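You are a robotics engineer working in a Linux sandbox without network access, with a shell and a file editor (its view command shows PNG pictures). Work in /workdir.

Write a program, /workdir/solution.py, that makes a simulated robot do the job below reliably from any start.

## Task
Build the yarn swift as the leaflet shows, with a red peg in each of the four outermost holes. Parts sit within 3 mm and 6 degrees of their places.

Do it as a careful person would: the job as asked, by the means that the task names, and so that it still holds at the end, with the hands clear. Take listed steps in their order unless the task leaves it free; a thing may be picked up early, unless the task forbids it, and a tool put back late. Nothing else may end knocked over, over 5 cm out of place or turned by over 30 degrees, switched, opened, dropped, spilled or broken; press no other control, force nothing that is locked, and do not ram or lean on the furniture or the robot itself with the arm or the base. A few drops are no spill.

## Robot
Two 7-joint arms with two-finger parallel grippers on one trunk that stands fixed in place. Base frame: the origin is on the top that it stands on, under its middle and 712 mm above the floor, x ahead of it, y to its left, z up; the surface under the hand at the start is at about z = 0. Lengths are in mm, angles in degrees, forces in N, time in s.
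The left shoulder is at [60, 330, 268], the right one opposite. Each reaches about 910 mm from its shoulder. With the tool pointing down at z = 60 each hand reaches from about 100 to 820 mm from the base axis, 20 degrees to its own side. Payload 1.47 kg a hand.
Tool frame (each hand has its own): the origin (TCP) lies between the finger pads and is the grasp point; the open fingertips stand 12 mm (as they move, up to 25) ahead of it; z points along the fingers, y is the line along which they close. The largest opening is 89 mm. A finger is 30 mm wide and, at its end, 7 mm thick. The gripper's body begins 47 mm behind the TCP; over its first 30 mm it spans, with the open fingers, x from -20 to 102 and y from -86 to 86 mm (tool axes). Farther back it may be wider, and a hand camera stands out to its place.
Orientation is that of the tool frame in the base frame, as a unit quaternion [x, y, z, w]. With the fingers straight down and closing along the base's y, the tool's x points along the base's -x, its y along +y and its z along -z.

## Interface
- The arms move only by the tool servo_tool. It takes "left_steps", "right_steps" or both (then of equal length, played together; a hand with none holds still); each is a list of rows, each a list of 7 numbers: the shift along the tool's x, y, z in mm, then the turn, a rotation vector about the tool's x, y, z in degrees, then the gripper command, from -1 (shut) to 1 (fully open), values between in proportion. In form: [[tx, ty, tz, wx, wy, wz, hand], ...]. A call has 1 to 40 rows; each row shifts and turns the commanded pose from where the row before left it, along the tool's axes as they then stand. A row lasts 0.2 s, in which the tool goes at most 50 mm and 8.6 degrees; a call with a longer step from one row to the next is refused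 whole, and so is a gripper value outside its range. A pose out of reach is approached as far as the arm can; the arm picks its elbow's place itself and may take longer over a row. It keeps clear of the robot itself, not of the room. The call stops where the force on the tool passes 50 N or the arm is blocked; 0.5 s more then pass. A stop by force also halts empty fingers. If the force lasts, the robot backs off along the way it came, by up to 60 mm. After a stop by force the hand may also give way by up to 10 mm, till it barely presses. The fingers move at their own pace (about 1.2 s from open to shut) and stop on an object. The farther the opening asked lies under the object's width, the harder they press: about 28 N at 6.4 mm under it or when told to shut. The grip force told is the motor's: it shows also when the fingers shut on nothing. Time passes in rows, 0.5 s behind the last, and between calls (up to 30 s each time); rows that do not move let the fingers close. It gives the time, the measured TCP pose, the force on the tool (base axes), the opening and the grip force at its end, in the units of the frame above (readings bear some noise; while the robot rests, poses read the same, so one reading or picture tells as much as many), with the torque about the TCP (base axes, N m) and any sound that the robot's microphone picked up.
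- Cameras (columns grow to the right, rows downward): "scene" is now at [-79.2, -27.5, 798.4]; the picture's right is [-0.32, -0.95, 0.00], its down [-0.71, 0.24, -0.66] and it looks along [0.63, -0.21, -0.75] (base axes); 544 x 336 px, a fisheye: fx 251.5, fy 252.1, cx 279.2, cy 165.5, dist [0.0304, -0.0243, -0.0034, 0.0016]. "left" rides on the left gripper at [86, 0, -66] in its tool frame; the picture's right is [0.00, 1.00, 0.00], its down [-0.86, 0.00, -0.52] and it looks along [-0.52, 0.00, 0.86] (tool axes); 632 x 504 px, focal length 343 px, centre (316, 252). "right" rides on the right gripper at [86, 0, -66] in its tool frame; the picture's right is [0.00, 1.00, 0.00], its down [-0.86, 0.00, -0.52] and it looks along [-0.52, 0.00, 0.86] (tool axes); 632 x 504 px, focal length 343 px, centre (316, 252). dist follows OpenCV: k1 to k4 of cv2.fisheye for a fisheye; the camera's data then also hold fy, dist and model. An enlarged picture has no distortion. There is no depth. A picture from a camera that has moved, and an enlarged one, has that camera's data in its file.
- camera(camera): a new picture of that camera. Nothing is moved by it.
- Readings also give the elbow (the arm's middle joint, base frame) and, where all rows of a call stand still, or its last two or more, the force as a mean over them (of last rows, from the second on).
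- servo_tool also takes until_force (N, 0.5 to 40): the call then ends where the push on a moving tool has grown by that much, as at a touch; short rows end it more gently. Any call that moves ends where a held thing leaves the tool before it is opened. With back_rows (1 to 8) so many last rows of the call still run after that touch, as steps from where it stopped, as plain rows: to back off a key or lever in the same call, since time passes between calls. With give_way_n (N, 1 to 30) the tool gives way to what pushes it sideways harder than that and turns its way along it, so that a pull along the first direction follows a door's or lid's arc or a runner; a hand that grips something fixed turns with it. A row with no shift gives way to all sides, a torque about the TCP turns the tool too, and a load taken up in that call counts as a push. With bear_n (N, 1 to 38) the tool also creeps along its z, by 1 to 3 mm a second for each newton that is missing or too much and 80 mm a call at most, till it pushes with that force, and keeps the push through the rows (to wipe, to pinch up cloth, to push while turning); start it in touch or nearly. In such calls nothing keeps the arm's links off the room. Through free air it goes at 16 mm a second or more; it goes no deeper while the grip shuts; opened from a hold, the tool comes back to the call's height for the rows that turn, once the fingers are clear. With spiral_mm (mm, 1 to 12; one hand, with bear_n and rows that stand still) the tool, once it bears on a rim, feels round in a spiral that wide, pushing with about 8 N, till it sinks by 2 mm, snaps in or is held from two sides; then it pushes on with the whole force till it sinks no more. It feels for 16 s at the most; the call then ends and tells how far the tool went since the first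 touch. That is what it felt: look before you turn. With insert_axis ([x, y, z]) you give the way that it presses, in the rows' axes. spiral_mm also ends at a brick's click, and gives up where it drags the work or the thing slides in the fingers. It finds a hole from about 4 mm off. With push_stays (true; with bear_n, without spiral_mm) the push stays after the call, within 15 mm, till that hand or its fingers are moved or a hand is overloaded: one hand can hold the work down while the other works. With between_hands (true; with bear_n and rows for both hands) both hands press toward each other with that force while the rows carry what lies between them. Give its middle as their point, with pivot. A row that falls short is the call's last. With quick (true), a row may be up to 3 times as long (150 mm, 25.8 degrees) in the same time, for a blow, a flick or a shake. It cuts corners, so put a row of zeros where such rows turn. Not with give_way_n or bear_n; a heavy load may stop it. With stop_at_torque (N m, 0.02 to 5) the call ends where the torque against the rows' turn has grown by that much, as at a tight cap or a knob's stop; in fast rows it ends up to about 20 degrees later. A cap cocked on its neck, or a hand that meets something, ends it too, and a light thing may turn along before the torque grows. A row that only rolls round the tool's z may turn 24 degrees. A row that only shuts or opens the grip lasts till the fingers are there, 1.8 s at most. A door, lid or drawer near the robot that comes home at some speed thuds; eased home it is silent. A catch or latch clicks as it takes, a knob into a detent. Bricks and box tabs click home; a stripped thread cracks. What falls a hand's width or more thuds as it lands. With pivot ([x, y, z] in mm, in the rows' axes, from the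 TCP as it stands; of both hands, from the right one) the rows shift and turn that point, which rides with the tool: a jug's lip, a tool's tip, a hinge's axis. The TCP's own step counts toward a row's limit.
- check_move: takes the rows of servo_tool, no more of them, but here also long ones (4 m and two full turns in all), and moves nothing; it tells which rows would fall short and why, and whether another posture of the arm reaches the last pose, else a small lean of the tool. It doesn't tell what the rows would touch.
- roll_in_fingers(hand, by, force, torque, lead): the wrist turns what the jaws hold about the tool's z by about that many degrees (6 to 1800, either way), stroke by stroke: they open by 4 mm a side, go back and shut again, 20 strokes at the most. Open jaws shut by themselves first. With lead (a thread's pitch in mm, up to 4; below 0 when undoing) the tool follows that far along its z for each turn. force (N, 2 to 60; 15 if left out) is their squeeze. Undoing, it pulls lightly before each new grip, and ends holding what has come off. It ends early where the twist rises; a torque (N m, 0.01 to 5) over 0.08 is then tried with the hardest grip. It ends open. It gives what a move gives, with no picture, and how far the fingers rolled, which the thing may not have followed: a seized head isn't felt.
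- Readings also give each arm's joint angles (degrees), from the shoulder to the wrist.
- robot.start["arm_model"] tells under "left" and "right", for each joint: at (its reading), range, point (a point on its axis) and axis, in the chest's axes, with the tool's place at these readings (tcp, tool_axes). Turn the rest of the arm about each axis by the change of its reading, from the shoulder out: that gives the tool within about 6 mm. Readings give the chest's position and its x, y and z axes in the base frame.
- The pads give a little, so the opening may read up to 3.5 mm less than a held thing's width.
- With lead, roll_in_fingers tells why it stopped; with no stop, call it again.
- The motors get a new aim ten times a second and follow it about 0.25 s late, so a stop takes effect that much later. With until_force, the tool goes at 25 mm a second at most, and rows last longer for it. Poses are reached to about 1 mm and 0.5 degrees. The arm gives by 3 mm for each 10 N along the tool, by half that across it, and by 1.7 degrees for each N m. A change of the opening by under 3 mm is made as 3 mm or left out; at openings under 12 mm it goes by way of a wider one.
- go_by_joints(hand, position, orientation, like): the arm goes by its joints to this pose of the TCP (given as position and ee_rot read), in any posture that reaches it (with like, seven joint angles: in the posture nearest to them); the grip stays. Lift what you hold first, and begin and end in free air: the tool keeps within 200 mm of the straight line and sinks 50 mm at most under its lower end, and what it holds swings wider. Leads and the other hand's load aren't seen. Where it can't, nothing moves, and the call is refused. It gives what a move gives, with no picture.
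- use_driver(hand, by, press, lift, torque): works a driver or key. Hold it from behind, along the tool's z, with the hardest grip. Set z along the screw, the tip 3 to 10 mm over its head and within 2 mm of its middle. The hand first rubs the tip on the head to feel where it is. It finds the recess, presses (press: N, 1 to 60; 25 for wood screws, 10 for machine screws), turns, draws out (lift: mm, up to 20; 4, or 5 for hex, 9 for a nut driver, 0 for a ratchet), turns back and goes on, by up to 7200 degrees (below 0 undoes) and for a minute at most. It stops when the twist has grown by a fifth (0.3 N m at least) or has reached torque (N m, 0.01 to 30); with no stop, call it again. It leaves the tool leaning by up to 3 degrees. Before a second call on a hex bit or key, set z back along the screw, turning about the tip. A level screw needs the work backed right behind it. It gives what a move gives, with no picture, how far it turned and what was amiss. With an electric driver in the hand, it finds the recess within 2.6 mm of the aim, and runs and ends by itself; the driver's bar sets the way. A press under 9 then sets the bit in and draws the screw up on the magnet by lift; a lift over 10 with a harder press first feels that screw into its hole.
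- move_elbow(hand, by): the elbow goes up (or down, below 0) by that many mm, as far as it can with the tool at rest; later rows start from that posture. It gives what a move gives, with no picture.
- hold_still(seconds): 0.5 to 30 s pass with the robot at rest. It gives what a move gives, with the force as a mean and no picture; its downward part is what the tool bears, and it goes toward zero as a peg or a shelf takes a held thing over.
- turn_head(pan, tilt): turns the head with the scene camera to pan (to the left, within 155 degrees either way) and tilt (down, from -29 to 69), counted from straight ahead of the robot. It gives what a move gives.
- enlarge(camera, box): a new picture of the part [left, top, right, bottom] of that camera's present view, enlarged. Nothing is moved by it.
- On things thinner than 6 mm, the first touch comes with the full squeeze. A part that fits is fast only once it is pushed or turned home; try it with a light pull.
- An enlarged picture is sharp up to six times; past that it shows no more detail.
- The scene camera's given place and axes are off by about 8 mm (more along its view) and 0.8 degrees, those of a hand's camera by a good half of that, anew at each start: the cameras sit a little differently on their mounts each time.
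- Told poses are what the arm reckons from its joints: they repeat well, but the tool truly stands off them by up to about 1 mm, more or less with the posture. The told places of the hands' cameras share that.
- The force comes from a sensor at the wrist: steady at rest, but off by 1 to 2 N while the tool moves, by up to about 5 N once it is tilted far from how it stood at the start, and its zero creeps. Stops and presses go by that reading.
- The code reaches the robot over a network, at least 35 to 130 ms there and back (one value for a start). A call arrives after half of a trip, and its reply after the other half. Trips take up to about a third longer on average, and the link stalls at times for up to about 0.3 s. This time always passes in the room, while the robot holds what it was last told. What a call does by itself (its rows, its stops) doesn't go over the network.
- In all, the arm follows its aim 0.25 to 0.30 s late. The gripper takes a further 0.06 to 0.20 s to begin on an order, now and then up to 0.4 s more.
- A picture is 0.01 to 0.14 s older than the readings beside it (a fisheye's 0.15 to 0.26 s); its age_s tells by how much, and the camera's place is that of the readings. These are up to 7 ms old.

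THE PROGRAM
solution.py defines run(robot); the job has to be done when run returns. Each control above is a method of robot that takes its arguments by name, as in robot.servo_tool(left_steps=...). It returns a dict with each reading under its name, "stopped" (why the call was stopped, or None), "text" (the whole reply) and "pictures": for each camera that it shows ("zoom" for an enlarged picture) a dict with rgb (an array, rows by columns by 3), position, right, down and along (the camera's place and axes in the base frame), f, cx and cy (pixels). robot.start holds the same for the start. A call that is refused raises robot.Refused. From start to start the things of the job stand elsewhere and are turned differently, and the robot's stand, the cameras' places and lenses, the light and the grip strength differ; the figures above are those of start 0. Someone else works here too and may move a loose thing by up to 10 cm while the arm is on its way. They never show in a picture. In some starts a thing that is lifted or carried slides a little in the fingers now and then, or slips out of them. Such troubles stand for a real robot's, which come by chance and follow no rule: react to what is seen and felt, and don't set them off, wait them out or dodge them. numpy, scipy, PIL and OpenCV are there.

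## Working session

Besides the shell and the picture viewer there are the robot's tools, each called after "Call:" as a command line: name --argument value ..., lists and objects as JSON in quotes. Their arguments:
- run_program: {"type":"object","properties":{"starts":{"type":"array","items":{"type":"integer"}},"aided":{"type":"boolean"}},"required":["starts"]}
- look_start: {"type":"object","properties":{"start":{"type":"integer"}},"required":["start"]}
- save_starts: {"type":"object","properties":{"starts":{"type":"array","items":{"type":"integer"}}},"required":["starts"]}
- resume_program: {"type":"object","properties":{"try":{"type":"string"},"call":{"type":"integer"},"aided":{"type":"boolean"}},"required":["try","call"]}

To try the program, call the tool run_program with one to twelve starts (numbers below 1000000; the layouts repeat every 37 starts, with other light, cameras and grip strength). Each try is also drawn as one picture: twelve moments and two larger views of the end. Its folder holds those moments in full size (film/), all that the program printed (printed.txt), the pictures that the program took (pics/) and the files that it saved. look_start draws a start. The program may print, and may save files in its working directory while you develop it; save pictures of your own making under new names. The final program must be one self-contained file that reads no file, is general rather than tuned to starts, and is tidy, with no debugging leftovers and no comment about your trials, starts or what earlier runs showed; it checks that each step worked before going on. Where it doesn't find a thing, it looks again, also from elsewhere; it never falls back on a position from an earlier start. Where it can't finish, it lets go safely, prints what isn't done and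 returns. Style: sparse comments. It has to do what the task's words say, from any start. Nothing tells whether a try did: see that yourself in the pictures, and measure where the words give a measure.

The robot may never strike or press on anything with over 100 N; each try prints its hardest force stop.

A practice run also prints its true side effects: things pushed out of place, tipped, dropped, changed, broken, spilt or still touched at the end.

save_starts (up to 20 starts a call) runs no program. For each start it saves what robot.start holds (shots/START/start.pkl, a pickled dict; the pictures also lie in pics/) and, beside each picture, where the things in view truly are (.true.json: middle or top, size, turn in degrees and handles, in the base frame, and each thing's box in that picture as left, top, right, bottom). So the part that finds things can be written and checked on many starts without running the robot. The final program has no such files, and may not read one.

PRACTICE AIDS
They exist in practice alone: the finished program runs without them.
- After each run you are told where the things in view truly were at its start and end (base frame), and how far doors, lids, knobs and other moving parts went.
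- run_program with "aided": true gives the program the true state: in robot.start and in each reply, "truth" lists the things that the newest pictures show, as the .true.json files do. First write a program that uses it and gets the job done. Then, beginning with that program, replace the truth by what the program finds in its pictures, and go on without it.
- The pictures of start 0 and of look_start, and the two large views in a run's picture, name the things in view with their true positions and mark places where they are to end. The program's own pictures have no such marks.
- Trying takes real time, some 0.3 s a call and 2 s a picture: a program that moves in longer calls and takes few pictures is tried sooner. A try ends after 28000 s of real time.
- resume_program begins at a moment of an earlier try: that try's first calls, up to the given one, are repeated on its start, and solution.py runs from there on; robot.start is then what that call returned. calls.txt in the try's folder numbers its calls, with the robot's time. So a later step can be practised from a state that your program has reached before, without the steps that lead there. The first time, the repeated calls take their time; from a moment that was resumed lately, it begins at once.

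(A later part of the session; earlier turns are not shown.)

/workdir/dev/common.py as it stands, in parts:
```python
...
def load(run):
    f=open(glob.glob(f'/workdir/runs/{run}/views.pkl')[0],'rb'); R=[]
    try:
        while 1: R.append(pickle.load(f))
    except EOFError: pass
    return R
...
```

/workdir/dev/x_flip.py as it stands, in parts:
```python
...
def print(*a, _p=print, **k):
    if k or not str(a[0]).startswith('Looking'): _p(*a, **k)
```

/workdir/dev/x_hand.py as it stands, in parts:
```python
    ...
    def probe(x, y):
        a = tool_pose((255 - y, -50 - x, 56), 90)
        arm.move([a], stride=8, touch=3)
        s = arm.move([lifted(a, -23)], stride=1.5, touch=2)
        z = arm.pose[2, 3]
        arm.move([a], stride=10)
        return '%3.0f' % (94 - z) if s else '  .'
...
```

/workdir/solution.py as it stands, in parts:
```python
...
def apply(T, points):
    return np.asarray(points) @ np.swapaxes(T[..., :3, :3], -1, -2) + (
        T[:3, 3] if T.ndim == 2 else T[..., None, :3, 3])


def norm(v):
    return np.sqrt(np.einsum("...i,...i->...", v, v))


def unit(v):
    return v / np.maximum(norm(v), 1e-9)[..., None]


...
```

View /workdir/pics/a.png

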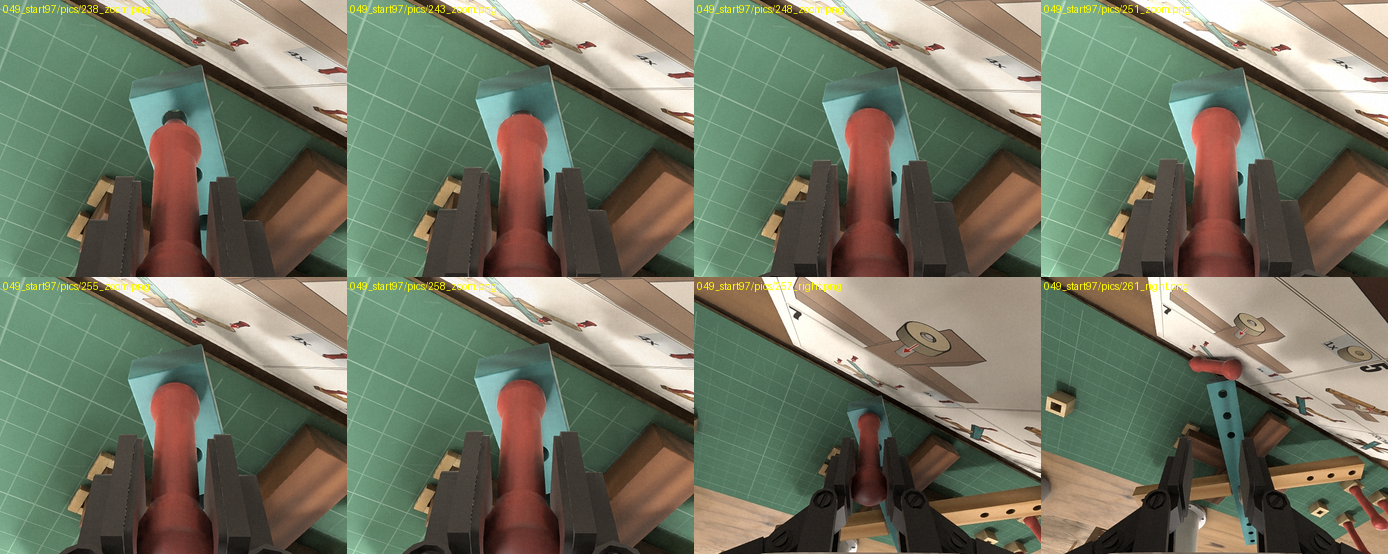

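```bash
cd /workdir && cat dev/rel.py; cat dev/recorder.py; ls dev; cat dev/mkstate.py
```

```text
# per peg release: bar, true peg z before -> after, bar tilt before/after, number of pegs in, KICK
exec(open('/workdir/dev/common.py').read())
for run in sys.argv[1:]:
    R=load(run); out=[]
    for i in range(1,len(R)-1):
        a,b=R[i],R[i+1]
        if a['held'] is None or a['held']<6 or b['held'] is not None: continue
        P=[p for _,p in b['parts']]; peg=P[a['held']]
        if peg is None or P[4] is None or P[5] is None or a['truth'] is None: continue
        j,s=min(((j,s) for j in (4,5) for s in (-1,1)),key=lambda js:norm(apply(P[js[0]],(165*js[1],0,40))-peg[:3,3]))
        hole=apply(P[j],(165*s,0,9))
        if norm(hole[:2]-peg[:2,3])>5: continue
        v=mkview(a)
        e,h=apply(inv(peg),[v.pose[:3,3],hole]); d=h-e; p=e-d*(e[:2]@d[:2])/(d[:2]@d[:2])
        def near(r):
            c=[t for t in r['truth'] if t['name']=='swift peg']
            return min(c,key=lambda t:norm(peg[:3,3]-t['centre'])) if c else None
        ta,tb=near(a),near(b)
        def tl(r,n): return [t['tilt'] for t in r['truth'] if t['name']==n]
        kick=tb is None or norm(np.subtract(ta['centre'],tb['centre']))>6
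        nin=sum(1 for q in P[6:] if q is not None and 90<q[2,3]<112)
        F=a['readings'][a['arm']+'_contact_force']
        out.append('%s%s n%d g%.1f z%d>%s F%s%s'%('pt'[j-4],'-+'[int(hole[0]>285)],nin,-31-p[2],ta['centre'][2],'%d'%tb['centre'][2] if tb else '?',np.round(F,1)[2],' KICK' if kick else ''))
    print(run[4:],' | '.join(out))


# ================================================================ development only
import pickle, time, traceback
np.set_printoptions(precision=1, suppress=True, linewidth=200)
_LOG = open('log.txt', 'w')
_REC = open('views.pkl', 'wb')
_S = dict(truth={}, n=0, job=None, calls=0, t=0)
_NAMES = {'cross foot': 'swift cross foot', 'collar': 'swift collar', 'plain arm': 'plain swift arm', 'teal arm': 'teal swift arm',
          'peg': 'swift peg', 'spindle': 'swift spindle', 'bottom foot': 'swift bottom foot'}
def note(*a):
    print('[%d %.0f]' % (_S['calls'], _S['t']), *a, file=_LOG, flush=True)
def moved(a, b):
    return np.r_[b[:3, 3] - a[:3, 3], untwist(b @ inv(a))[3:]]
def truth(part, pose):
    c = [t for t in _S['truth'] or [] if t['name'] == _NAMES[part.name]]
    if not c or pose is None: return ''
    t = min(c, key=lambda t: norm(pose[:3, 3] - t['centre']))
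    return 'T %s %s/%s e%s' % (t['centre'], t['yaw'], t['tilt'], np.round(pose[:3, 3] - t['centre'], 1))
class _Robot:
    def __init__(s, r): s._r = r; s.start = r.start; s.Refused = r.Refused
    def __getattr__(s, name):
        f = getattr(s._r, name)
        def call(**kw):
            _S['calls'] += 1
            r = f(**kw)
            _S['t'] = r.get('t', _S['t'])
            if name == 'camera': _S['truth'] = r.get('truth')
            if name == 'check_move':
                if 'fall short' in r['text']: note('   .check', r['text'][:150])
            elif r.get('stopped') or r.get('heard') or 'out of reach' in r['text'] and name != 'move_elbow':
                h = _S['job'].arm.name if _S['job'].arm else 'right'
                note('   .%s' % name, r.get('stopped'), r.get('heard', ''), 'OUT OF REACH' * ('out of reach' in r['text']), r.get(h + '_position'), r.get(h + '_contact_force'), r.get(h + '_opening'))
            return r
        return call
_view = Arm.view
def _rec_view(self, picture):
    v = _view(self, picture); v.id = _S['n']; _S['n'] += 1
    j = _S['job']
    pickle.dump(dict(id=v.id, png=cv2.imencode('.png', v.rgb, [cv2.IMWRITE_PNG_COMPRESSION, 1])[1], pic={k: x for k, x in picture.items() if k != 'rgb'},
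                     tool=self.pose, opening=self.opening, mount=self.mount_error.copy(), truth=_S['truth'], tint=getattr(j, 'tint', None), board=j.board,
                     parts=[(p.name, p.pose) for p in j.parts], held=j.parts.index(j.held) if j.held else None, in_hand=getattr(j, 'in_hand', None), arm=self.name,
                     readings={k: x for k, x in self.readings.items() if k not in ('pictures', 'truth', 'text')}), _REC)
    _REC.flush()
    return v
Arm.view = _rec_view
_init = Job.__init__
def _job_init(self, robot):
    _init(self, robot); _S['job'] = self
Job.__init__ = _job_init
_run = run
def run(robot):
    t0, c0 = time.time(), time.process_time()
    try:
        _run(_Robot(robot))
    except Exception:
        note('CRASH', traceback.format_exc()); print('CRASH', traceback.format_exc()[-200:])
    note('real %.0f cpu %.0f pictures %d' % (time.time() - t0, time.process_time() - c0, _S['n']))
cal1.py
calset.py
caltest.py
caltest2.py
col.py
common.py
dim.py
dim2.py
ed.py
final_044.py
gap.py
j2.py
joints.py
lying.pkl
lying.pkl2
mini.py
mkstate.py
o1.py
p.py
q.py
r.py
recorder.py
rel.py
rel2.py
rel3.py
show.py
state.py
t_cal.py
t_drag.py
t_lin.py
t_pick.py
t_search.py
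tr.py
v.py
x_cycle.py
x_drop.py
x_flip.py
x_hand.py
x_joint.py
x_k.py
x_over.py
x_rub.py
x_snap.py
# mkstate.py RUN view_id -> dev/state.py : python text that restores the job's beliefs as recorded at that view
exec(open('/workdir/dev/common.py').read())
r=load(sys.argv[1])[int(sys.argv[2])]
L=lambda a: None if a is None else np.asarray(a).tolist()
st=dict(arm=r['arm'],mount=L(r['mount']),board=L(r['board']),tint=L(r['tint']),parts=[L(p) for _,p in r['parts']],held=r['held'],in_hand=L(r['in_hand']))
open('/workdir/dev/state.py','w').write('''

_ST = %r
def restore(robot):
    j = Job(robot); rd = dict(robot.start); s = _ST
    j.arm = Arm(robot, s['arm'], rd); j.idle = Arm(robot, 'left' if s['arm'] == 'right' else 'right', rd)
    j.arm.mount_error[:] = s['mount']; j.board = np.array(s['board']); j.tint = np.array(s['tint']); j.furnish(); j.list_parts()
    j.parked = j.idle.pose
    for p, P in zip(j.parts, s['parts']): p.pose = None if P is None else np.array(P)
    j.arm.grip_command = j.arm.opening / 44.5 - 1
    if s['held'] is not None:
        j.held = j.parts[s['held']]; j.in_hand = np.array(s['in_hand']); j.width = j.arm.opening; j.arm.grip_command = -1.0
    return j
''' % st)
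```

```bash
cd /workdir && timeout 560 python dev/rel.py $(ls runs | grep -E '^(035|037|040|043|048)_') 2>&1 | sed 's/ F[-0-9.]*//g' | cut -c1-150; for s in 72; do awk '$2>200' runs/044_start$s/calls.txt | head -0; done
```

```text
start18 t+ n1 g0.2 z101>101 | t- n2 g0.5 z102>101 | p+ n3 g0.3 z100>101 | p- n4 g0.3 z102>101
start19 t+ n1 g0.9 z102>101 | t- n2 g0.1 z101>101 | p+ n3 g0.0 z101>101 | p- n4 g0.2 z101>101
start20 t+ n1 g0.5 z102>101 | t- n2 g-0.1 z101>101 | p+ n3 g0.2 z101>101 | p- n4 g0.1 z100>101
start25 t+ n1 g1.2 z100>99 | t- n2 g0.2 z102>103 | p+ n3 g-0.2 z101>101 | p- n4 g0.1 z101>101
start30 t+ n1 g1.2 z104>101 | t- n2 g0.9 z103>101 | p- n3 g-0.2 z101>101 | p+ n4 g0.7 z100>101
start32 t+ n1 g-0.3 z99>99 | t- n2 g-0.2 z103>103 | p+ n3 g0.3 z101>101 | p- n4 g0.3 z102>101
start33 t+ n1 g0.2 z100>100 | t- n2 g0.4 z102>102 | p+ n3 g-0.0 z100>101 | p- n4 g0.3 z102>101
start34 t+ n1 g0.0 z101>101 | t- n2 g0.3 z101>101 | p+ n3 g0.3 z101>101 | p- n4 g0.4 z101>101
start35 t+ n1 g0.3 z101>101 | t- n2 g0.4 z103>103 | p+ n3 g0.2 z101>101 | p- n4 g-0.2 z100>101 | t+ n4 g0.7 z99>99
start36 t+ n1 g-0.2 z101>101 | t- n2 g-0.2 z101>101 | p+ n3 g0.2 z100>101 | p- n4 g-0.2 z101>101
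start37 t+ n1 g0.6 z100>101 | t- n2 g-0.5 z102>102 | p+ n3 g-0.2 z101>101 | p- n4 g0.1 z100>101
start39 t+ n1 g0.4 z100>101 | t- n2 g0.2 z101>101 | p+ n3 g-0.2 z101>101 | p- n4 g-0.0 z101>101
start40 t+ n1 g0.6 z102>101 | t- n2 g-0.1 z101>101 | p+ n3 g-0.0 z101>101 | p- n4 g0.0 z101>101
start41 t+ n1 g-0.8 z101>101 | t- n2 g0.5 z102>101 | p+ n3 g0.4 z101>101 | p- n4 g0.5 z102>101
start43 t+ n1 g0.6 z100>101 | t- n2 g0.2 z101>101 | p+ n3 g0.2 z100>101 | p- n4 g-0.1 z101>101
start44 t+ n1 g0.5 z102>101 | t- n2 g0.2 z101>101 | p+ n3 g-0.3 z101>101 | p- n4 g0.5 z101>101
start45 t+ n1 g-0.5 z101>101 | t- n2 g0.2 z101>101 | p+ n3 g0.8 z101>101 | p- n4 g-0.1 z101>101
start46 t+ n1 g0.2 z100>101 | t- n2 g-0.3 z101>101 | p+ n3 g-0.6 z101>101 | p- n4 g0.1 z101>101
start48 t+ n1 g-0.0 z101>101 | t- n2 g0.3 z102>101 | p- n3 g0.7 z102>101 | p+ n4 g1.0 z102>101
start49 t+ n1 g1.0 z103>101 | t- n2 g1.0 z101>101 | p- n3 g0.1 z101>101 | p+ n4 g0.2 z100>101
start50 t+ n1 g-0.2 z101>101 | t- n2 g0.6 z102>101 | p+ n3 g0.5 z102>101 | p- n4 g0.6 z102>101
start59 t+ n1 g0.8 z103>100 | t- n2 g0.4 z103>102 | p- n3 g-0.1 z101>101 | p+ n4 g0.5 z101>101
start52 t+ n1 g0.4 z98>99 | t- n2 g0.4 z102>103 | p- n3 g-0.0 z101>101 | p+ n4 g0.8 z101>101
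start53 t+ n1 g-0.2 z103>103 | t- n2 g-0.0 z99>99 | p+ n3 g-0.3 z101>101 | p- n4 g0.4 z101>101
start54 t+ n1 g0.6 z99>99 | t- n2 g0.4 z102>103 | p- n3 g0.2 z101>101 | p+ n4 g-0.1 z101>101
start55 t+ n1 g0.6 z101>101 | t- n2 g0.8 z101>99 | p+ n3 g0.9 z102>101 | p- n4 g0.6 z100>101
start56 t+ n1 g-0.6 z101>101 | t- n2 g0.6 z102>101 | p+ n3 g0.2 z100>101 | p- n4 g-0.2 z101>101
start57 t+ n1 g0.9 z102>100 | t- n2 g-0.1 z101>101 | p+ n3 g0.5 z101>101 | p- n4 g0.1 z102>101
start58 t+ n1 g0.0 z101>101 | t- n2 g0.3 z101>101 | p- n3 g0.1 z101>101 | p+ n4 g-0.5 z101>101
start60 t+ n1 g0.8 z100>101 | t- n2 g-0.1 z101>101 | p+ n3 g0.4 z101>101 | p- n4 g-0.5 z101>101
start61 t+ n1 g0.7 z102>101 | t- n2 g-0.1 z100>101 | p+ n3 g0.4 z101>101 | p- n4 g0.1 z101>101
start62 t+ n1 g-0.3 z102>101 | t- n2 g0.8 z101>100 | p+ n3 g0.5 z101>101 | p- n4 g0.1 z101>101
start63 t+ n1 g-0.2 z100>101 | t- n2 g-0.0 z101>101 | p- n3 g-0.2 z101>101 | p+ n4 g0.9 z101>101
start64 t+ n1 g-0.1 z100>99 | t- n2 g0.5 z103>103 | p- n3 g-0.1 z101>101 | p+ n4 g0.1 z101>101
start48 t+ n1 g-0.0 z101>101 | t- n2 g0.2 z101>101 | p- n3 g-0.1 z101>101 | p+ n4 g0.4 z101>101
start49 t+ n1 g0.9 z102>101 | t- n2 g0.5 z101>101 | p- n3 g0.3 z101>101 | p+ n4 g0.8 z100>101
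start58 t+ n1 g-0.2 z101>101 | t- n2 g0.5 z101>101 | p- n3 g0.2 z101>101 | p+ n4 g0.1 z101>101
start63 t+ n1 g0.5 z101>101 | t- n2 g0.2 z101>101 | p- n3 g-0.4 z100>101 | p+ n4 g0.8 z100>101
start64 t+ n1 g0.9 z102>101 | t- n2 g0.7 z101>100 | p- n3 g-0.2 z101>101 | p+ n4 g-0.1 z101>101
start67 t+ n1 g-0.1 z101>100 | t- n2 g0.8 z102>101 | p- n3 g0.4 z101>101 | p+ n4 g-0.2 z101>101
start70 t+ n1 g0.2 z100>101 | t- n2 g-0.2 z101>101 | p+ n3 g0.6 z101>101 | p- n4 g0.2 z101>101
start77 t+ n1 g1.5 z102>99 | t- n2 g0.3 z103>103 | p+ n3 g0.4 z101>101 | p- n4 g0.2 z101>101
start78 t+ n1 g-0.5 z100>101 | t- n2 g-0.3 z101>101 | p+ n3 g0.2 z101>101 | p- n4 g0.1 z101>101
start79 t+ n1 g1.2 z102>100 | t- n2 g0.0 z101>101 | p+ n3 g0.1 z101>101 | p- n4 g-0.0 z101>101
start80 t+ n1 g0.1 z100>101 | t- n2 g-0.1 z101>101 | p+ n3 g0.5 z101>101
start81 t+ n1 g-0.9 z101>101 | t- n2 g-0.3 z101>101 | p+ n3 g0.7 z100>101 | p- n4 g0.2 z101>101
start82 t+ n1 g0.1 z100>101 | t- n2 g0.2 z101>101 | p+ n3 g0.4 z100>101 | p- n4 g-0.3 z100>101
start83 t+ n1 g-0.2 z99>99 | t- n2 g-0.6 z102>103 | p+ n3 g-0.4 z101>101 | p- n4 g0.5 z102>101
start85 t+ n1 g-0.3 z101>100 | t- n2 g0.2 z101>101 | p- n3 g0.3 z101>101 | p+ n4 g0.8 z101>101
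start86 t+ n1 g-0.8 z101>100 | t- n2 g0.6 z101>101 | p- n3 g0.4 z101>101 | p+ n4 g-0.3 z100>101
start87 t+ n1 g0.8 z102>101 | t- n2 g0.0 z101>101 | p+ n3 g0.3 z100>101 | p- n4 g0.1 z101>101
start88 t+ n1 g-0.1 z101>101 | t- n2 g-0.1 z101>101 | p- n3 g-0.2 z101>101 | p+ n4 g0.3 z101>101
```

```bash
cd /workdir && cp solution.py dev/final_049.py && cat > dev/probe.py <<'EOF'
import numpy as np
def show(tag, r):
    out = []
    for t in r.get('truth') or []:
        if t['name'] in ('swift peg', 'teal swift arm', 'plain swift arm', 'swift spindle', 'swift collar') and (t['name'] != 'swift peg' or t['centre'][1] > -400):
            out.append('%s %s y%s t%s' % (t['name'].replace('swift ', '').replace(' arm', ''), t['centre'], t['yaw'], t['tilt']))
    print(tag, r.get('t'), r.get('right_position'), r.get('right_contact_force'), r.get('right_opening'), r.get('heard', ''), '|', '; '.join(out))
def run(robot):
    r = robot.camera(camera='right'); show('before', r)
    print([t for t in r['truth'] if t['name'] == 'teal swift arm'])
    g = (r['right_opening'] + 12) / 44.5 - 1
    r = robot.servo_tool(right_steps=[[0, 0, 0, 0, 0, 0, g]]); show('opened', r)
    for i in range(4):
        show('look', robot.camera(camera='right'))
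EOF
cp dev/probe.py solution.py
```

```text
(no output)
```

Call:
resume_program --try "049_start97" --call 227 --aided true

```text
start 97: the program crashed; ended at 324 s after 1 calls; force stops 0; side effects: swift peg0 is still touched; picture: runs/050_start97/film.png
truly, at the start (base frame, mm): swift cross foot middle [369.0, -6.0, 18.0], turned 114.0 degrees; swift spindle middle [255.0, -50.0, 50.0], turned -90.0 degrees; swift collar middle [293.0, -170.0, 17.0], turned -19.0 degrees; plain swift arm middle [150.0, -155.0, 15.0], turned -90.0 degrees; teal swift arm middle [141.0, -616.0, 15.0], turned -96.0 degrees; swift peg middle [255.0, -580.0, 53.0], turned -90.0 degrees; swift peg middle [255.0, -665.0, 53.0], turned -90.0 degrees; swift peg middle [345.0, -580.0, 53.0], turned -90.0 degrees; swift peg middle [345.0, -665.0, 53.0], turned -90.0 degrees; jute pouch middle [635.0, -93.0, 310.0], turned -90.0 degrees; twine roll middle [623.0, -333.0, 246.0], turned -90.0 degrees; twine roll middle [623.0, -333.0, 322.0], turned -90.0 degrees; sealed crayon case middle [625.0, 136.0, 422.0], turned -90.0 degrees; yarn swift leaflet middle [510.0, -350.0, 133.0], turned -90.0 degrees; big clear tub middle [623.0, -397.0, 296.0], turned -90.0 degrees; twine roll middle [623.0, -397.0, 246.0], turned -90.0 degrees
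truly, at the end (base frame, mm): swift cross foot middle [286.0, -350.0, 18.0], turned -1.0 degrees; plain swift arm middle [285.0, -350.0, 61.0], turned 134.0 degrees; teal swift arm middle [286.0, -349.0, 61.0], turned 44.0 degrees; swift peg middle [404.0, -235.0, 99.0], turned -16.0 degrees; swift peg middle [255.0, -665.0, 53.0], turned -90.0 degrees; swift peg middle [345.0, -580.0, 53.0], turned -90.0 degrees; swift peg middle [345.0, -665.0, 53.0], turned -90.0 degrees; yarn swift leaflet middle [510.0, -350.0, 133.0], turned -90.0 degrees; swift bottom foot middle [286.0, -350.0, 18.0], turned -90.0 degrees; swift project board middle [265.0, -350.0, 14.0], turned -90.0 degrees; paper towel roll middle [590.0, 433.0, 302.0], turned 90.0 degrees; felt pen middle [612.0, -124.0, 298.0], turned 56.0 degrees; twine roll middle [623.0, -397.0, 246.0], turned -90.0 degrees; felt pen middle [612.0, -95.0, 302.0], turned 50.0 degrees; twine roll middle [623.0, -333.0, 322.0], turned -90.0 degrees; jute pouch middle [635.0, -93.0, 310.0], turned -90.0 degrees
truly, parts that move: left socket flap turns from 0 (shut) to 95 (open) degrees: -0 at the start, -0 to -0 on the way, -0 at the end
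before None None None None  | spindle [286.0, -350.0, 54.0] y-150.0 t0; collar [285.0, -350.0, 41.0] y-65.0 t0; plain [285.0, -350.0, 61.0] y134.0 t0; teal [286.0, -349.0, 61.0] y44.0 t1; peg [404.0, -235.0, 99.0] y-16.0 t1
[{'name': 'teal swift arm', 'centre': [286.0, -349.0, 61.0], 'size': [360.0, 32.0, 18.0], 'yaw': 44.0, 'tilt': 1, 'foot_top_z': [49.0, 73.0]}]
Traceback (most recent call last):
  File "solution.py", line 11, in run
    g = (r['right_opening'] + 12) / 44.5 - 1
         ~^^^^^^^^^^^^^^^^^
KeyError: 'right_opening'
```

```bash
cd /workdir && python - <<'EOF'
s=open('dev/probe.py').read()
s=s.replace("    g = (r['right_opening'] + 12) / 44.5 - 1\n","    g = (21 + 12) / 44.5 - 1\n").replace("    print([t for t in r['truth'] if t['name'] == 'teal swift arm'])\n","").replace("    r = robot.camera(camera='right'); show('before', r)\n","")
open('dev/probe.py','w').write(s)
EOF
cp dev/probe.py solution.py
```

```text
(no output)
```

Call:
resume_program --try "049_start97" --call 227 --aided true

```text
start 97: the program ran to its end; ended at 326 s after 5 calls; force stops 0; side effects: none; picture: runs/051_start97/film.png
truly, at the start (base frame, mm): swift cross foot middle [369.0, -6.0, 18.0], turned 114.0 degrees; swift spindle middle [255.0, -50.0, 50.0], turned -90.0 degrees; swift collar middle [293.0, -170.0, 17.0], turned -19.0 degrees; plain swift arm middle [150.0, -155.0, 15.0], turned -90.0 degrees; teal swift arm middle [141.0, -616.0, 15.0], turned -96.0 degrees; swift peg middle [255.0, -580.0, 53.0], turned -90.0 degrees; swift peg middle [255.0, -665.0, 53.0], turned -90.0 degrees; swift peg middle [345.0, -580.0, 53.0], turned -90.0 degrees; swift peg middle [345.0, -665.0, 53.0], turned -90.0 degrees; jute pouch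 middle [635.0, -93.0, 310.0], turned -90.0 degrees; twine roll middle [623.0, -333.0, 246.0], turned -90.0 degrees; twine roll middle [623.0, -333.0, 322.0], turned -90.0 degrees; sealed crayon case middle [625.0, 136.0, 422.0], turned -90.0 degrees; yarn swift leaflet middle [510.0, -350.0, 133.0], turned -90.0 degrees; big clear tub middle [623.0, -397.0, 296.0], turned -90.0 degrees; twine roll middle [623.0, -397.0, 246.0], turned -90.0 degrees
truly, at the end (base frame, mm): swift cross foot middle [286.0, -350.0, 18.0], turned -1.0 degrees; swift spindle middle [286.0, -350.0, 54.0], turned -148.0 degrees; plain swift arm middle [287.0, -350.0, 61.0], turned 134.0 degrees; teal swift arm middle [287.0, -350.0, 61.0], turned 44.0 degrees; swift peg middle [284.0, -258.0, 37.0], turned 90.0 degrees; swift peg middle [255.0, -665.0, 53.0], turned -90.0 degrees; swift peg middle [345.0, -580.0, 53.0], turned -90.0 degrees; swift peg middle [345.0, -665.0, 53.0], turned -90.0 degrees; yarn swift leaflet middle [510.0, -350.0, 133.0], turned -90.0 degrees; swift bottom foot middle [286.0, -350.0, 18.0], turned -90.0 degrees; swift project board middle [265.0, -350.0, 14.0], turned -90.0 degrees; paper towel roll middle [590.0, 433.0, 302.0], turned 90.0 degrees; felt pen middle [612.0, -124.0, 298.0], turned 56.0 degrees; twine roll middle [623.0, -397.0, 246.0], turned -90.0 degrees; felt pen middle [612.0, -95.0, 302.0], turned 50.0 degrees; twine roll middle [623.0, -333.0, 322.0], turned -90.0 degrees
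opened 325.6 [403.7, -234.1, 132.1] [0.0, 0.3, 0.8] 32.8  | plain [287.0, -350.0, 61.0] y134.0 t0; teal [287.0, -350.0, 62.0] y44.0 t4; peg [380.0, -245.0, 93.0] y1.0 t42
look None None None None  | spindle [286.0, -350.0, 54.0] y-148.0 t1; plain [287.0, -350.0, 61.0] y134.0 t0; teal [287.0, -350.0, 61.0] y44.0 t1; peg [350.0, -254.0, 73.0] y172.0 t140
look None None None None  | spindle [286.0, -350.0, 54.0] y-148.0 t1; plain [287.0, -350.0, 61.0] y134.0 t0; teal [287.0, -350.0, 61.0] y44.0 t0; peg [298.0, -257.0, 47.0] y107.0 t120
look None None None None  | spindle [286.0, -350.0, 54.0] y-148.0 t1; plain [287.0, -350.0, 61.0] y134.0 t0; teal [287.0, -350.0, 61.0] y44.0 t0; peg [284.0, -257.0, 38.0] y90.0 t90
look None None None None  | spindle [286.0, -350.0, 54.0] y-148.0 t1; plain [287.0, -350.0, 61.0] y134.0 t0; teal [287.0, -350.0, 61.0] y44.0 t0; peg [284.0, -258.0, 37.0] y90.0 t90
```

```bash
cd /workdir && cat dev/x_cycle.py; cat dev/x_k.py | head -60; cat dev/common.py; cat build.py; cat lg.sh; grep -n "peg" runs/044_start72/printed.txt; for f in $(ls runs/044_start72/pics/*_right.json); do python -c "
import json,sys;d=json.load(open('$f'));p=d['position']
if p[2]<265 and p[0]>440: print('$f'[-14:-11],p)"; done | head -30
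```

```text
# practice only: takes seated pegs out and puts them in again
_build = Job.build
def _cycle_build(self):
    _build(self)
    note('BUILT', [(p.name, truth(p, p.pose)) for p in self.parts[4:]])
    rng = np.random.default_rng(1)
    for k in range(10):
        hole = self.holes[k % 4]
        peg = next((p for p in self.parts if hole.holds(p)), None)
        note('CYCLE', k)
        try:
            if peg is None: raise Trouble('no peg')
            self.transfer(peg, [hole])
            note('CYCLED', hole.holds(peg), untwist(inv(hole.base.pose @ hole.offset) @ peg.pose))
        except Trouble as t:
            note('TROUBLE', t); self.free_hand(); self.take_stock(self.survey())
        if self.open_seats():
            self.setbacks = 0; _build(self)
        if _S['t'] > 1000: break
    self.take_stock(self.survey())
Job.build = _cycle_build
def print(*a, _p=print, **k):
    if k or not str(a[0]).startswith('Looking'): _p(*a, **k)

def run(robot):
    j = restore(robot); arm = j.arm; part = j.held
    seat = min(j.holes, key=lambda h: norm(h.pose[:3, 3] - part.centre))
    seat = seat.turned(turn(z=heading((inv(seat.pose) @ part.pose)[:, 0])))
    robot.turn_head(pan=-30, tilt=58)
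    def state():
        T = robot.camera(camera='scene')['truth']
        return ' | '.join('%s %s %s/%s' % (t['name'].replace('swift', '').strip()[:2], ','.join('%d' % x for x in t['centre']), int(t['yaw']), t['tilt']) for t in T if t['name'] in ('swift peg', 'plain swift arm', 'swift bottom foot') and t['centre'][1] > -500), sum(t['name'] == 'swift peg' and t['centre'][2] > 90 for t in T)
    j.align(seat); start = arm.pose; rng = np.random.default_rng(0); R = seat.base.pose[:3, :3]; n0 = state()[1]
    for k in range(40):
        off = R @ (rng.uniform(-0.8, 0.8), rng.uniform(-0.6, 0.6), 0)
        path = [shift(*off + R[:, 0] * 1.6 * (-1) ** i - (3 + d) * UP) @ start for i, d in enumerate(np.arange(0, 6, 0.4))]
        path = [shift(*off) @ start] + path + [shift(*off - 9.5 * UP) @ start, shift(*off - 18.7 * UP) @ start]
        for way in (path, path[::-1]):
            arm.readings.pop('heard', None)
            t = arm.move(way, stride=1.5, touch=5)
            s, n = state()
            note(k, t, s)
            if n < n0:
                print('kick', k, way is path, s); return
    print('no kick')
import glob,pickle,sys,time,os
src=''.join(open(f).read() for f in sorted(glob.glob('/workdir/src/[a-y]_*.py')))
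open('/tmp/all.py','w').write(src)
exec(compile(src,'/tmp/all.py','exec'))
def note(*a): print(*a)
np.set_printoptions(precision=2,suppress=True,linewidth=170)
def overlay(view,items,scale=2,crop=None):
    im=cv2.resize(view.rgb,None,fx=scale,fy=scale,interpolation=cv2.INTER_CUBIC)
    for it in items:
        shape,pose=it[:2]; others=it[2] if len(it)>2 else ()
        _,px,_,_=view.outline(shape,pose,others)
        for u in px:
            cv2.circle(im,tuple(int(round(v*16)) for v in ((u+.5)*scale-.5)),14,(255,0,255),-1,cv2.LINE_AA,4)
    if crop is not None: im=im[int(crop[1]*scale):int(crop[3]*scale),int(crop[0]*scale):int(crop[2]*scale)]
    return im
def save(ims,name='/workdir/pics/a.png',cols=2):
    h=max(i.shape[0] for i in ims);w=max(i.shape[1] for i in ims)
    M=np.zeros((h*((len(ims)+cols-1)//cols),w*cols,3),'u1')
    for k,i in enumerate(ims): M[k//cols*h:k//cols*h+i.shape[0],k%cols*w:k%cols*w+i.shape[1]]=i
    cv2.imwrite(name,M[...,::-1])
SHAPES={'cross foot':CROSS_FOOT,'collar':COLLAR,'plain arm':PLAIN_ARM,'teal arm':TEAL_ARM,'peg':PEG,'spindle':SPINDLE,'bottom foot':BOTTOM_FOOT}
def moved(a, b): return np.r_[b[:3, 3] - a[:3, 3], untwist(b @ inv(a))[3:]]
def truth(*a): return ''
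def load(run):
    f=open(glob.glob(f'/workdir/runs/{run}/views.pkl')[0],'rb'); R=[]
    try:
        while 1: R.append(pickle.load(f))
    except EOFError: pass
    return R
def mkview(r,mount=None):
    v=View(dict(r['pic'],rgb=cv2.imdecode(r['png'],1)),r['mount'] if mount is None else mount,r['tool'][:3,3],r['opening']); v.id=r['id']; return v
class FakeRobot:
    start=pickle.load(open('/workdir/shots/1/start.pkl','rb'))
    class Refused(Exception): pass
    def check_move(s,**k): return dict(text='every row is in reach')
def mkjob(r):
    rob=FakeRobot(); j=Job(rob); rd=dict(r['readings']); j.arm=Arm(rob,r['arm'],rd); j.idle=Arm(rob,'left' if r['arm']=='right' else 'right',rd)
    j.arm.mount_error[:]=r['mount']; j.board=r['board']; j.tint=r['tint']; j.furnish()
    if hasattr(j,'list_parts'): j.list_parts()
    else: j.parts=[Part(n,SHAPES[n]) for n,_ in r['parts']]
    for p,(n,P) in zip(j.parts,r['parts']): p.pose=P
    if r['held'] is not None: j.held=j.parts[r['held']]; j.in_hand=r['in_hand']
    return j
import collections
def why(j,f):
    """run f and tally which solid blocked which caller"""
    global is_clear
    old=is_clear; C=collections.Counter(); od=Solid.distance; last=[0]
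    def dist(s,p): last[0]=s; return od(s,p)
    def spy(*a):
        ok=old(*a)
        if not ok:
            fr=sys._getframe(1); s=last[0]
            C[(fr.f_code.co_name,fr.f_lineno,str(s.pose[:3,3].round()),str(s.half.round()))]+=1
        return ok
    is_clear=spy; Solid.distance=dist; t=time.time(); r=f(); is_clear=old; Solid.distance=od
    for k,n in C.most_common(int(os.environ.get("N",6))): print('   ',n,*k)
    print('    %.1fs'%(time.time()-t),flush=True); return r
import glob,sys,os
src=''.join(open(f).read() for f in sorted(glob.glob('/workdir/src/[a-z]_*.py')))
if 'final' in sys.argv:
    src=''.join(l for l in src.splitlines(True) if not l.rstrip().endswith('#D'))
else:
    for a in sys.argv[1:]: src+=open(a).read()
    src+=open('/workdir/dev/recorder.py').read()
compile(src,'solution.py','exec')
open('/workdir/solution.py','w').write(src); print(len(src.splitlines()),'lines')
#!/bin/bash
# compact log view: lg.sh RUN [from-regex] [lines]
sed -n "/${2:-.}/,\$p" runs/$1/log.txt | sed -E -e 's/\.0([], ])/\1/g' -e 's/  +/ /g' -e 's/\[ /[/g' -e 's/ \]/]/g' -e 's/the force on the tool changed by as much as was asked; the commanded pose now lies on the row.s line, as far along as the tool got/TOUCH/' -e 's/stopped in row ([0-9]+) \((left|right) hand\):/r\1/' -e 's/the held thing left the tool;[^[]*/LEFT THE TOOL /' -e 's/, / /g' | cut -c1-${W:-190} | head -${3:-60}
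1:Looking again: the peg isn't where it was put
226 [476.7, -190.2, 243.6]
229 [477.7, -190.4, 217.2]
233 [477.2, -190.0, 215.9]
238 [477.3, -190.0, 205.5]
242 [477.4, -189.8, 200.4]
247 [477.1, -190.0, 198.2]
251 [477.6, -190.1, 257.8]
277 [474.4, -152.9, 244.2]
284 [475.4, -149.4, 236.1]
433 [468.3, -522.5, 241.8]
437 [468.3, -524.3, 217.8]
441 [468.8, -524.4, 208.1]
445 [468.5, -524.2, 198.8]
449 [468.6, -524.2, 259.0]
```

```bash
cd /workdir && cp dev/final_049.py solution.py && cat > dev/first.py <<'EOF'
# first teal peg: believed radius / tilt vs true state after release
exec(open('/workdir/dev/common.py').read())
rows=[]
for run in sys.argv[1:]:
    R=load(run)
    for i in range(1,len(R)-2):
        a,b=R[i],R[i+1]
        if a['held'] is None or a['held']<6 or b['held'] is not None: continue
        P=[p for _,p in b['parts']]; peg=P[a['held']]
        if peg is None or P[5] is None or not 95<peg[2,3]<106: continue
        out=unit((peg[:3,3]-P[0][:3,3])*(1,1,0))
        s=np.sign(out@P[5][:3,0])
        k=i
        while R[k]['tool'][2,3]<a['tool'][2,3]+15: k-=1
        Q=[p for _,p in R[k+1]['parts']]
        A=[p for _,p in R[i+3]['parts']]
        T=lambda r,n:[np.array(t['centre']) for t in r['truth'] if t['name']==n]
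        tb=min(T(b,'swift peg'),key=lambda c:norm(c-peg[:3,3]))
        def off(r):
            t,c=T(r,'teal swift arm'),T(r,'swift collar')
            return (t[0]-c[0])@out if t and c else np.nan
        rows.append((tb[2],run,'endz before %.1f  at %.1f after %.1f | r before %.1f at %.1f | teal-collar belief %.1f true %.1f %.1f | teal-foot true %.1f'%(
            apply(Q[5],(165*s,0,0))[2]-Q[5][2,3],apply(P[5],(165*s,0,0))[2]-P[5][2,3],apply(A[5],(165*s,0,0))[2]-A[5][2,3],
            (Q[5][:3,3]-Q[0][:3,3])@out,(peg[:3,3]-P[0][:3,3])@out-165,(Q[5][:3,3]-Q[3][:3,3])@out,off(R[k]),off(b),(T(b,'teal swift arm')[0]-T(b,'swift cross foot')[0])@out)))
        break
for r in sorted(rows): print(*r)
EOF
timeout 560 python dev/first.py $(ls runs | grep -E '^(035|037|040|043|048)_') | sed 's/_start/\//'
```

```text
53.0 048/80 endz before -0.5  at -0.5 after -0.5 | r before -0.5 at 66.9 | teal-collar belief -0.9 true -1.0 -1.0 | teal-foot true -1.0
99.0 035/25 endz before 1.5  at -0.8 after -3.1 | r before 0.5 at 0.7 | teal-collar belief -0.0 true 0.0 0.7 | teal-foot true 0.0
99.0 035/32 endz before -1.7  at -1.7 after -2.5 | r before 0.3 at 0.2 | teal-collar belief 0.4 true 0.7 0.7 | teal-foot true 0.0
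99.0 040/52 endz before -0.7  at -1.3 after -2.4 | r before 1.4 at 1.7 | teal-collar belief 1.8 true 0.7 0.7 | teal-foot true 0.7
99.0 040/54 endz before -2.0  at -2.0 after -3.2 | r before 1.1 at 2.0 | teal-collar belief 0.7 true 0.7 0.7 | teal-foot true 0.0
99.0 040/64 endz before -2.3  at -2.1 after -3.5 | r before 0.1 at 0.1 | teal-collar belief 0.2 true 1.4 1.4 | teal-foot true 0.0
99.0 048/77 endz before 2.5  at 1.7 after -1.9 | r before 1.3 at 1.1 | teal-collar belief 1.4 true 0.0 1.4 | teal-foot true 1.4
99.0 048/83 endz before -1.5  at -1.5 after -3.1 | r before 0.3 at 0.6 | teal-collar belief 0.4 true 0.7 0.7 | teal-foot true 0.0
100.0 035/33 endz before 0.4  at -0.1 after -0.6 | r before 0.0 at 0.1 | teal-collar belief 0.3 true 0.7 0.7 | teal-foot true 0.0
100.0 037/59 endz before 2.1  at 1.2 after -0.6 | r before 1.4 at 1.9 | teal-collar belief 1.4 true 0.7 0.7 | teal-foot true 0.0
100.0 040/57 endz before 1.4  at 1.2 after -0.7 | r before 1.6 at 1.7 | teal-collar belief 1.4 true 0.7 1.4 | teal-foot true 1.4
100.0 043/67 endz before -0.3  at -0.8 after -1.1 | r before 0.7 at 0.6 | teal-collar belief 0.6 true 0.0 0.0 | teal-foot true 0.0
100.0 048/79 endz before -0.2  at 1.4 after -0.8 | r before -0.0 at 0.3 | teal-collar belief 0.2 true 0.7 0.7 | teal-foot true 0.0
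100.0 048/85 endz before 0.3  at -0.4 after -1.3 | r before 1.2 at 1.9 | teal-collar belief 0.9 true 0.7 0.7 | teal-foot true 0.7
100.0 048/86 endz before 0.2  at -0.0 after -0.9 | r before 0.9 at 1.4 | teal-collar belief 0.6 true 0.7 1.4 | teal-foot true 0.7
101.0 035/18 endz before -0.4  at -1.1 after -1.5 | r before -0.7 at -0.3 | teal-collar belief -0.7 true -0.7 -0.7 | teal-foot true -0.7
101.0 035/19 endz before 0.3  at 0.6 after -1.2 | r before -0.3 at -0.3 | teal-collar belief -0.4 true 0.0 0.0 | teal-foot true 0.0
101.0 035/20 endz before 0.1  at 0.6 after 0.1 | r before 0.4 at 0.5 | teal-collar belief 1.0 true 0.7 0.7 | teal-foot true 0.0
101.0 035/30 endz before 1.1  at 0.7 after -0.5 | r before 1.0 at 1.5 | teal-collar belief 0.3 true 0.7 -0.0 | teal-foot true 1.4
101.0 035/34 endz before -0.1  at -0.5 after -0.9 | r before -0.1 at -0.3 | teal-collar belief 0.0 true 0.0 0.0 | teal-foot true 0.0
101.0 035/35 endz before -0.2  at 0.1 after -0.1 | r before -0.7 at -0.9 | teal-collar belief -0.7 true 0.0 0.0 | teal-foot true -1.4
101.0 035/36 endz before 0.3  at 0.2 after 0.2 | r before 0.1 at -0.0 | teal-collar belief -0.4 true 0.7 0.0 | teal-foot true -0.7
101.0 037/37 endz before 0.0  at -1.3 after -1.8 | r before -0.4 at 0.3 | teal-collar belief -0.1 true 0.0 0.0 | teal-foot true 0.0
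101.0 037/39 endz before 0.5  at 0.4 after 0.3 | r before 0.5 at 1.1 | teal-collar belief 0.4 true 0.7 0.0 | teal-foot true 0.0
101.0 037/40 endz before 0.4  at 0.9 after -0.3 | r before 0.6 at 2.0 | teal-collar belief 0.8 true 0.7 0.7 | teal-foot true 0.0
101.0 037/41 endz before -0.1  at 0.3 after 0.1 | r before 0.8 at 0.9 | teal-collar belief 0.3 true -0.7 -0.7 | teal-foot true -0.0
101.0 037/43 endz before -0.3  at -1.0 after -0.7 | r before 0.1 at 0.5 | teal-collar belief -0.6 true -0.7 -0.7 | teal-foot true 0.0
101.0 037/44 endz before 0.2  at 0.4 after -0.1 | r before -0.1 at 0.8 | teal-collar belief 0.4 true 0.0 0.0 | teal-foot true 0.0
101.0 037/45 endz before 0.1  at 0.3 after 0.1 | r before 0.4 at 0.6 | teal-collar belief 0.4 true 0.0 0.0 | teal-foot true 0.0
101.0 037/46 endz before -0.1  at -1.3 after -0.5 | r before 0.2 at -0.1 | teal-collar belief -0.4 true -0.7 -0.7 | teal-foot true -0.7
101.0 037/48 endz before -0.1  at -0.5 after -0.5 | r before 0.2 at 0.5 | teal-collar belief 0.4 true 0.0 0.0 | teal-foot true 0.0
101.0 037/49 endz before 2.1  at 1.8 after -0.4 | r before 2.6 at 2.1 | teal-collar belief 2.8 true -0.0 0.7 | teal-foot true 1.4
101.0 037/50 endz before -0.3  at 0.0 after 0.1 | r before 0.5 at 0.3 | teal-collar belief 0.1 true -0.7 -0.7 | teal-foot true 0.0
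101.0 040/55 endz before 0.6  at 0.4 after 0.3 | r before 0.7 at 0.4 | teal-collar belief 0.6 true 0.7 0.7 | teal-foot true 0.7
101.0 040/56 endz before -0.2  at -0.1 after -0.2 | r before 0.2 at 0.3 | teal-collar belief 0.6 true 0.7 0.7 | teal-foot true 0.7
101.0 040/58 endz before -0.3  at -0.7 after -1.0 | r before -0.3 at -0.5 | teal-collar belief 0.2 true 0.0 0.0 | teal-foot true -0.7
101.0 040/60 endz before -0.4  at -0.9 after -1.3 | r before 0.2 at 1.0 | teal-collar belief 0.4 true 0.7 0.7 | teal-foot true 0.0
101.0 040/61 endz before 0.8  at 1.0 after -0.4 | r before 0.2 at -0.1 | teal-collar belief 0.7 true 0.7 0.7 | teal-foot true 0.0
101.0 040/62 endz before 0.4  at 1.1 after 1.3 | r before -0.1 at 0.4 | teal-collar belief -0.5 true 0.0 -1.4 | teal-foot true -0.7
101.0 040/63 endz before 0.0  at -1.0 after -1.1 | r before 0.8 at 0.5 | teal-collar belief 0.6 true 0.0 0.0 | teal-foot true 0.0
101.0 043/48 endz before 0.0  at -0.3 after -0.5 | r before 0.1 at 0.4 | teal-collar belief -0.1 true 0.0 0.0 | teal-foot true -0.7
101.0 043/49 endz before 1.9  at 1.5 after -0.3 | r before 2.6 at 2.3 | teal-collar belief 2.2 true 0.0 0.0 | teal-foot true 0.0
101.0 043/58 endz before 0.0  at -0.3 after -0.7 | r before -0.3 at 0.3 | teal-collar belief -0.3 true -0.7 0.7 | teal-foot true 0.7
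101.0 043/63 endz before -0.3  at -0.8 after -1.7 | r before -0.4 at -0.6 | teal-collar belief -0.7 true -0.7 -0.7 | teal-foot true -1.4
101.0 043/64 endz before -0.4  at -0.2 after -1.5 | r before -0.7 at -0.9 | teal-collar belief -0.8 true -0.7 -0.7 | teal-foot true -0.7
101.0 048/70 endz before -0.0  at -0.5 after -0.3 | r before -0.2 at -0.2 | teal-collar belief -0.3 true 0.0 0.0 | teal-foot true -0.7
101.0 048/78 endz before -0.1  at -0.7 after -0.6 | r before 0.0 at 0.5 | teal-collar belief -0.5 true -0.7 -0.7 | teal-foot true 0.0
101.0 048/81 endz before 2.2  at 2.3 after 2.0 | r before 1.6 at 2.1 | teal-collar belief 0.7 true 0.0 0.0 | teal-foot true 0.0
101.0 048/82 endz before 1.5  at 0.2 after 0.3 | r before 0.4 at 0.3 | teal-collar belief 0.2 true 0.0 0.0 | teal-foot true 0.0
101.0 048/87 endz before 1.7  at 1.6 after 0.4 | r before 1.4 at 2.2 | teal-collar belief 1.1 true 0.0 0.7 | teal-foot true 1.4
101.0 048/88 endz before 0.3  at 0.3 after 0.0 | r before 0.6 at 1.8 | teal-collar belief -0.1 true -0.7 -0.7 | teal-foot true -0.7
103.0 040/53 endz before 0.1  at 1.8 after 2.7 | r before -0.1 at -0.3 | teal-collar belief 0.1 true -0.7 -0.7 | teal-foot true -0.7
```

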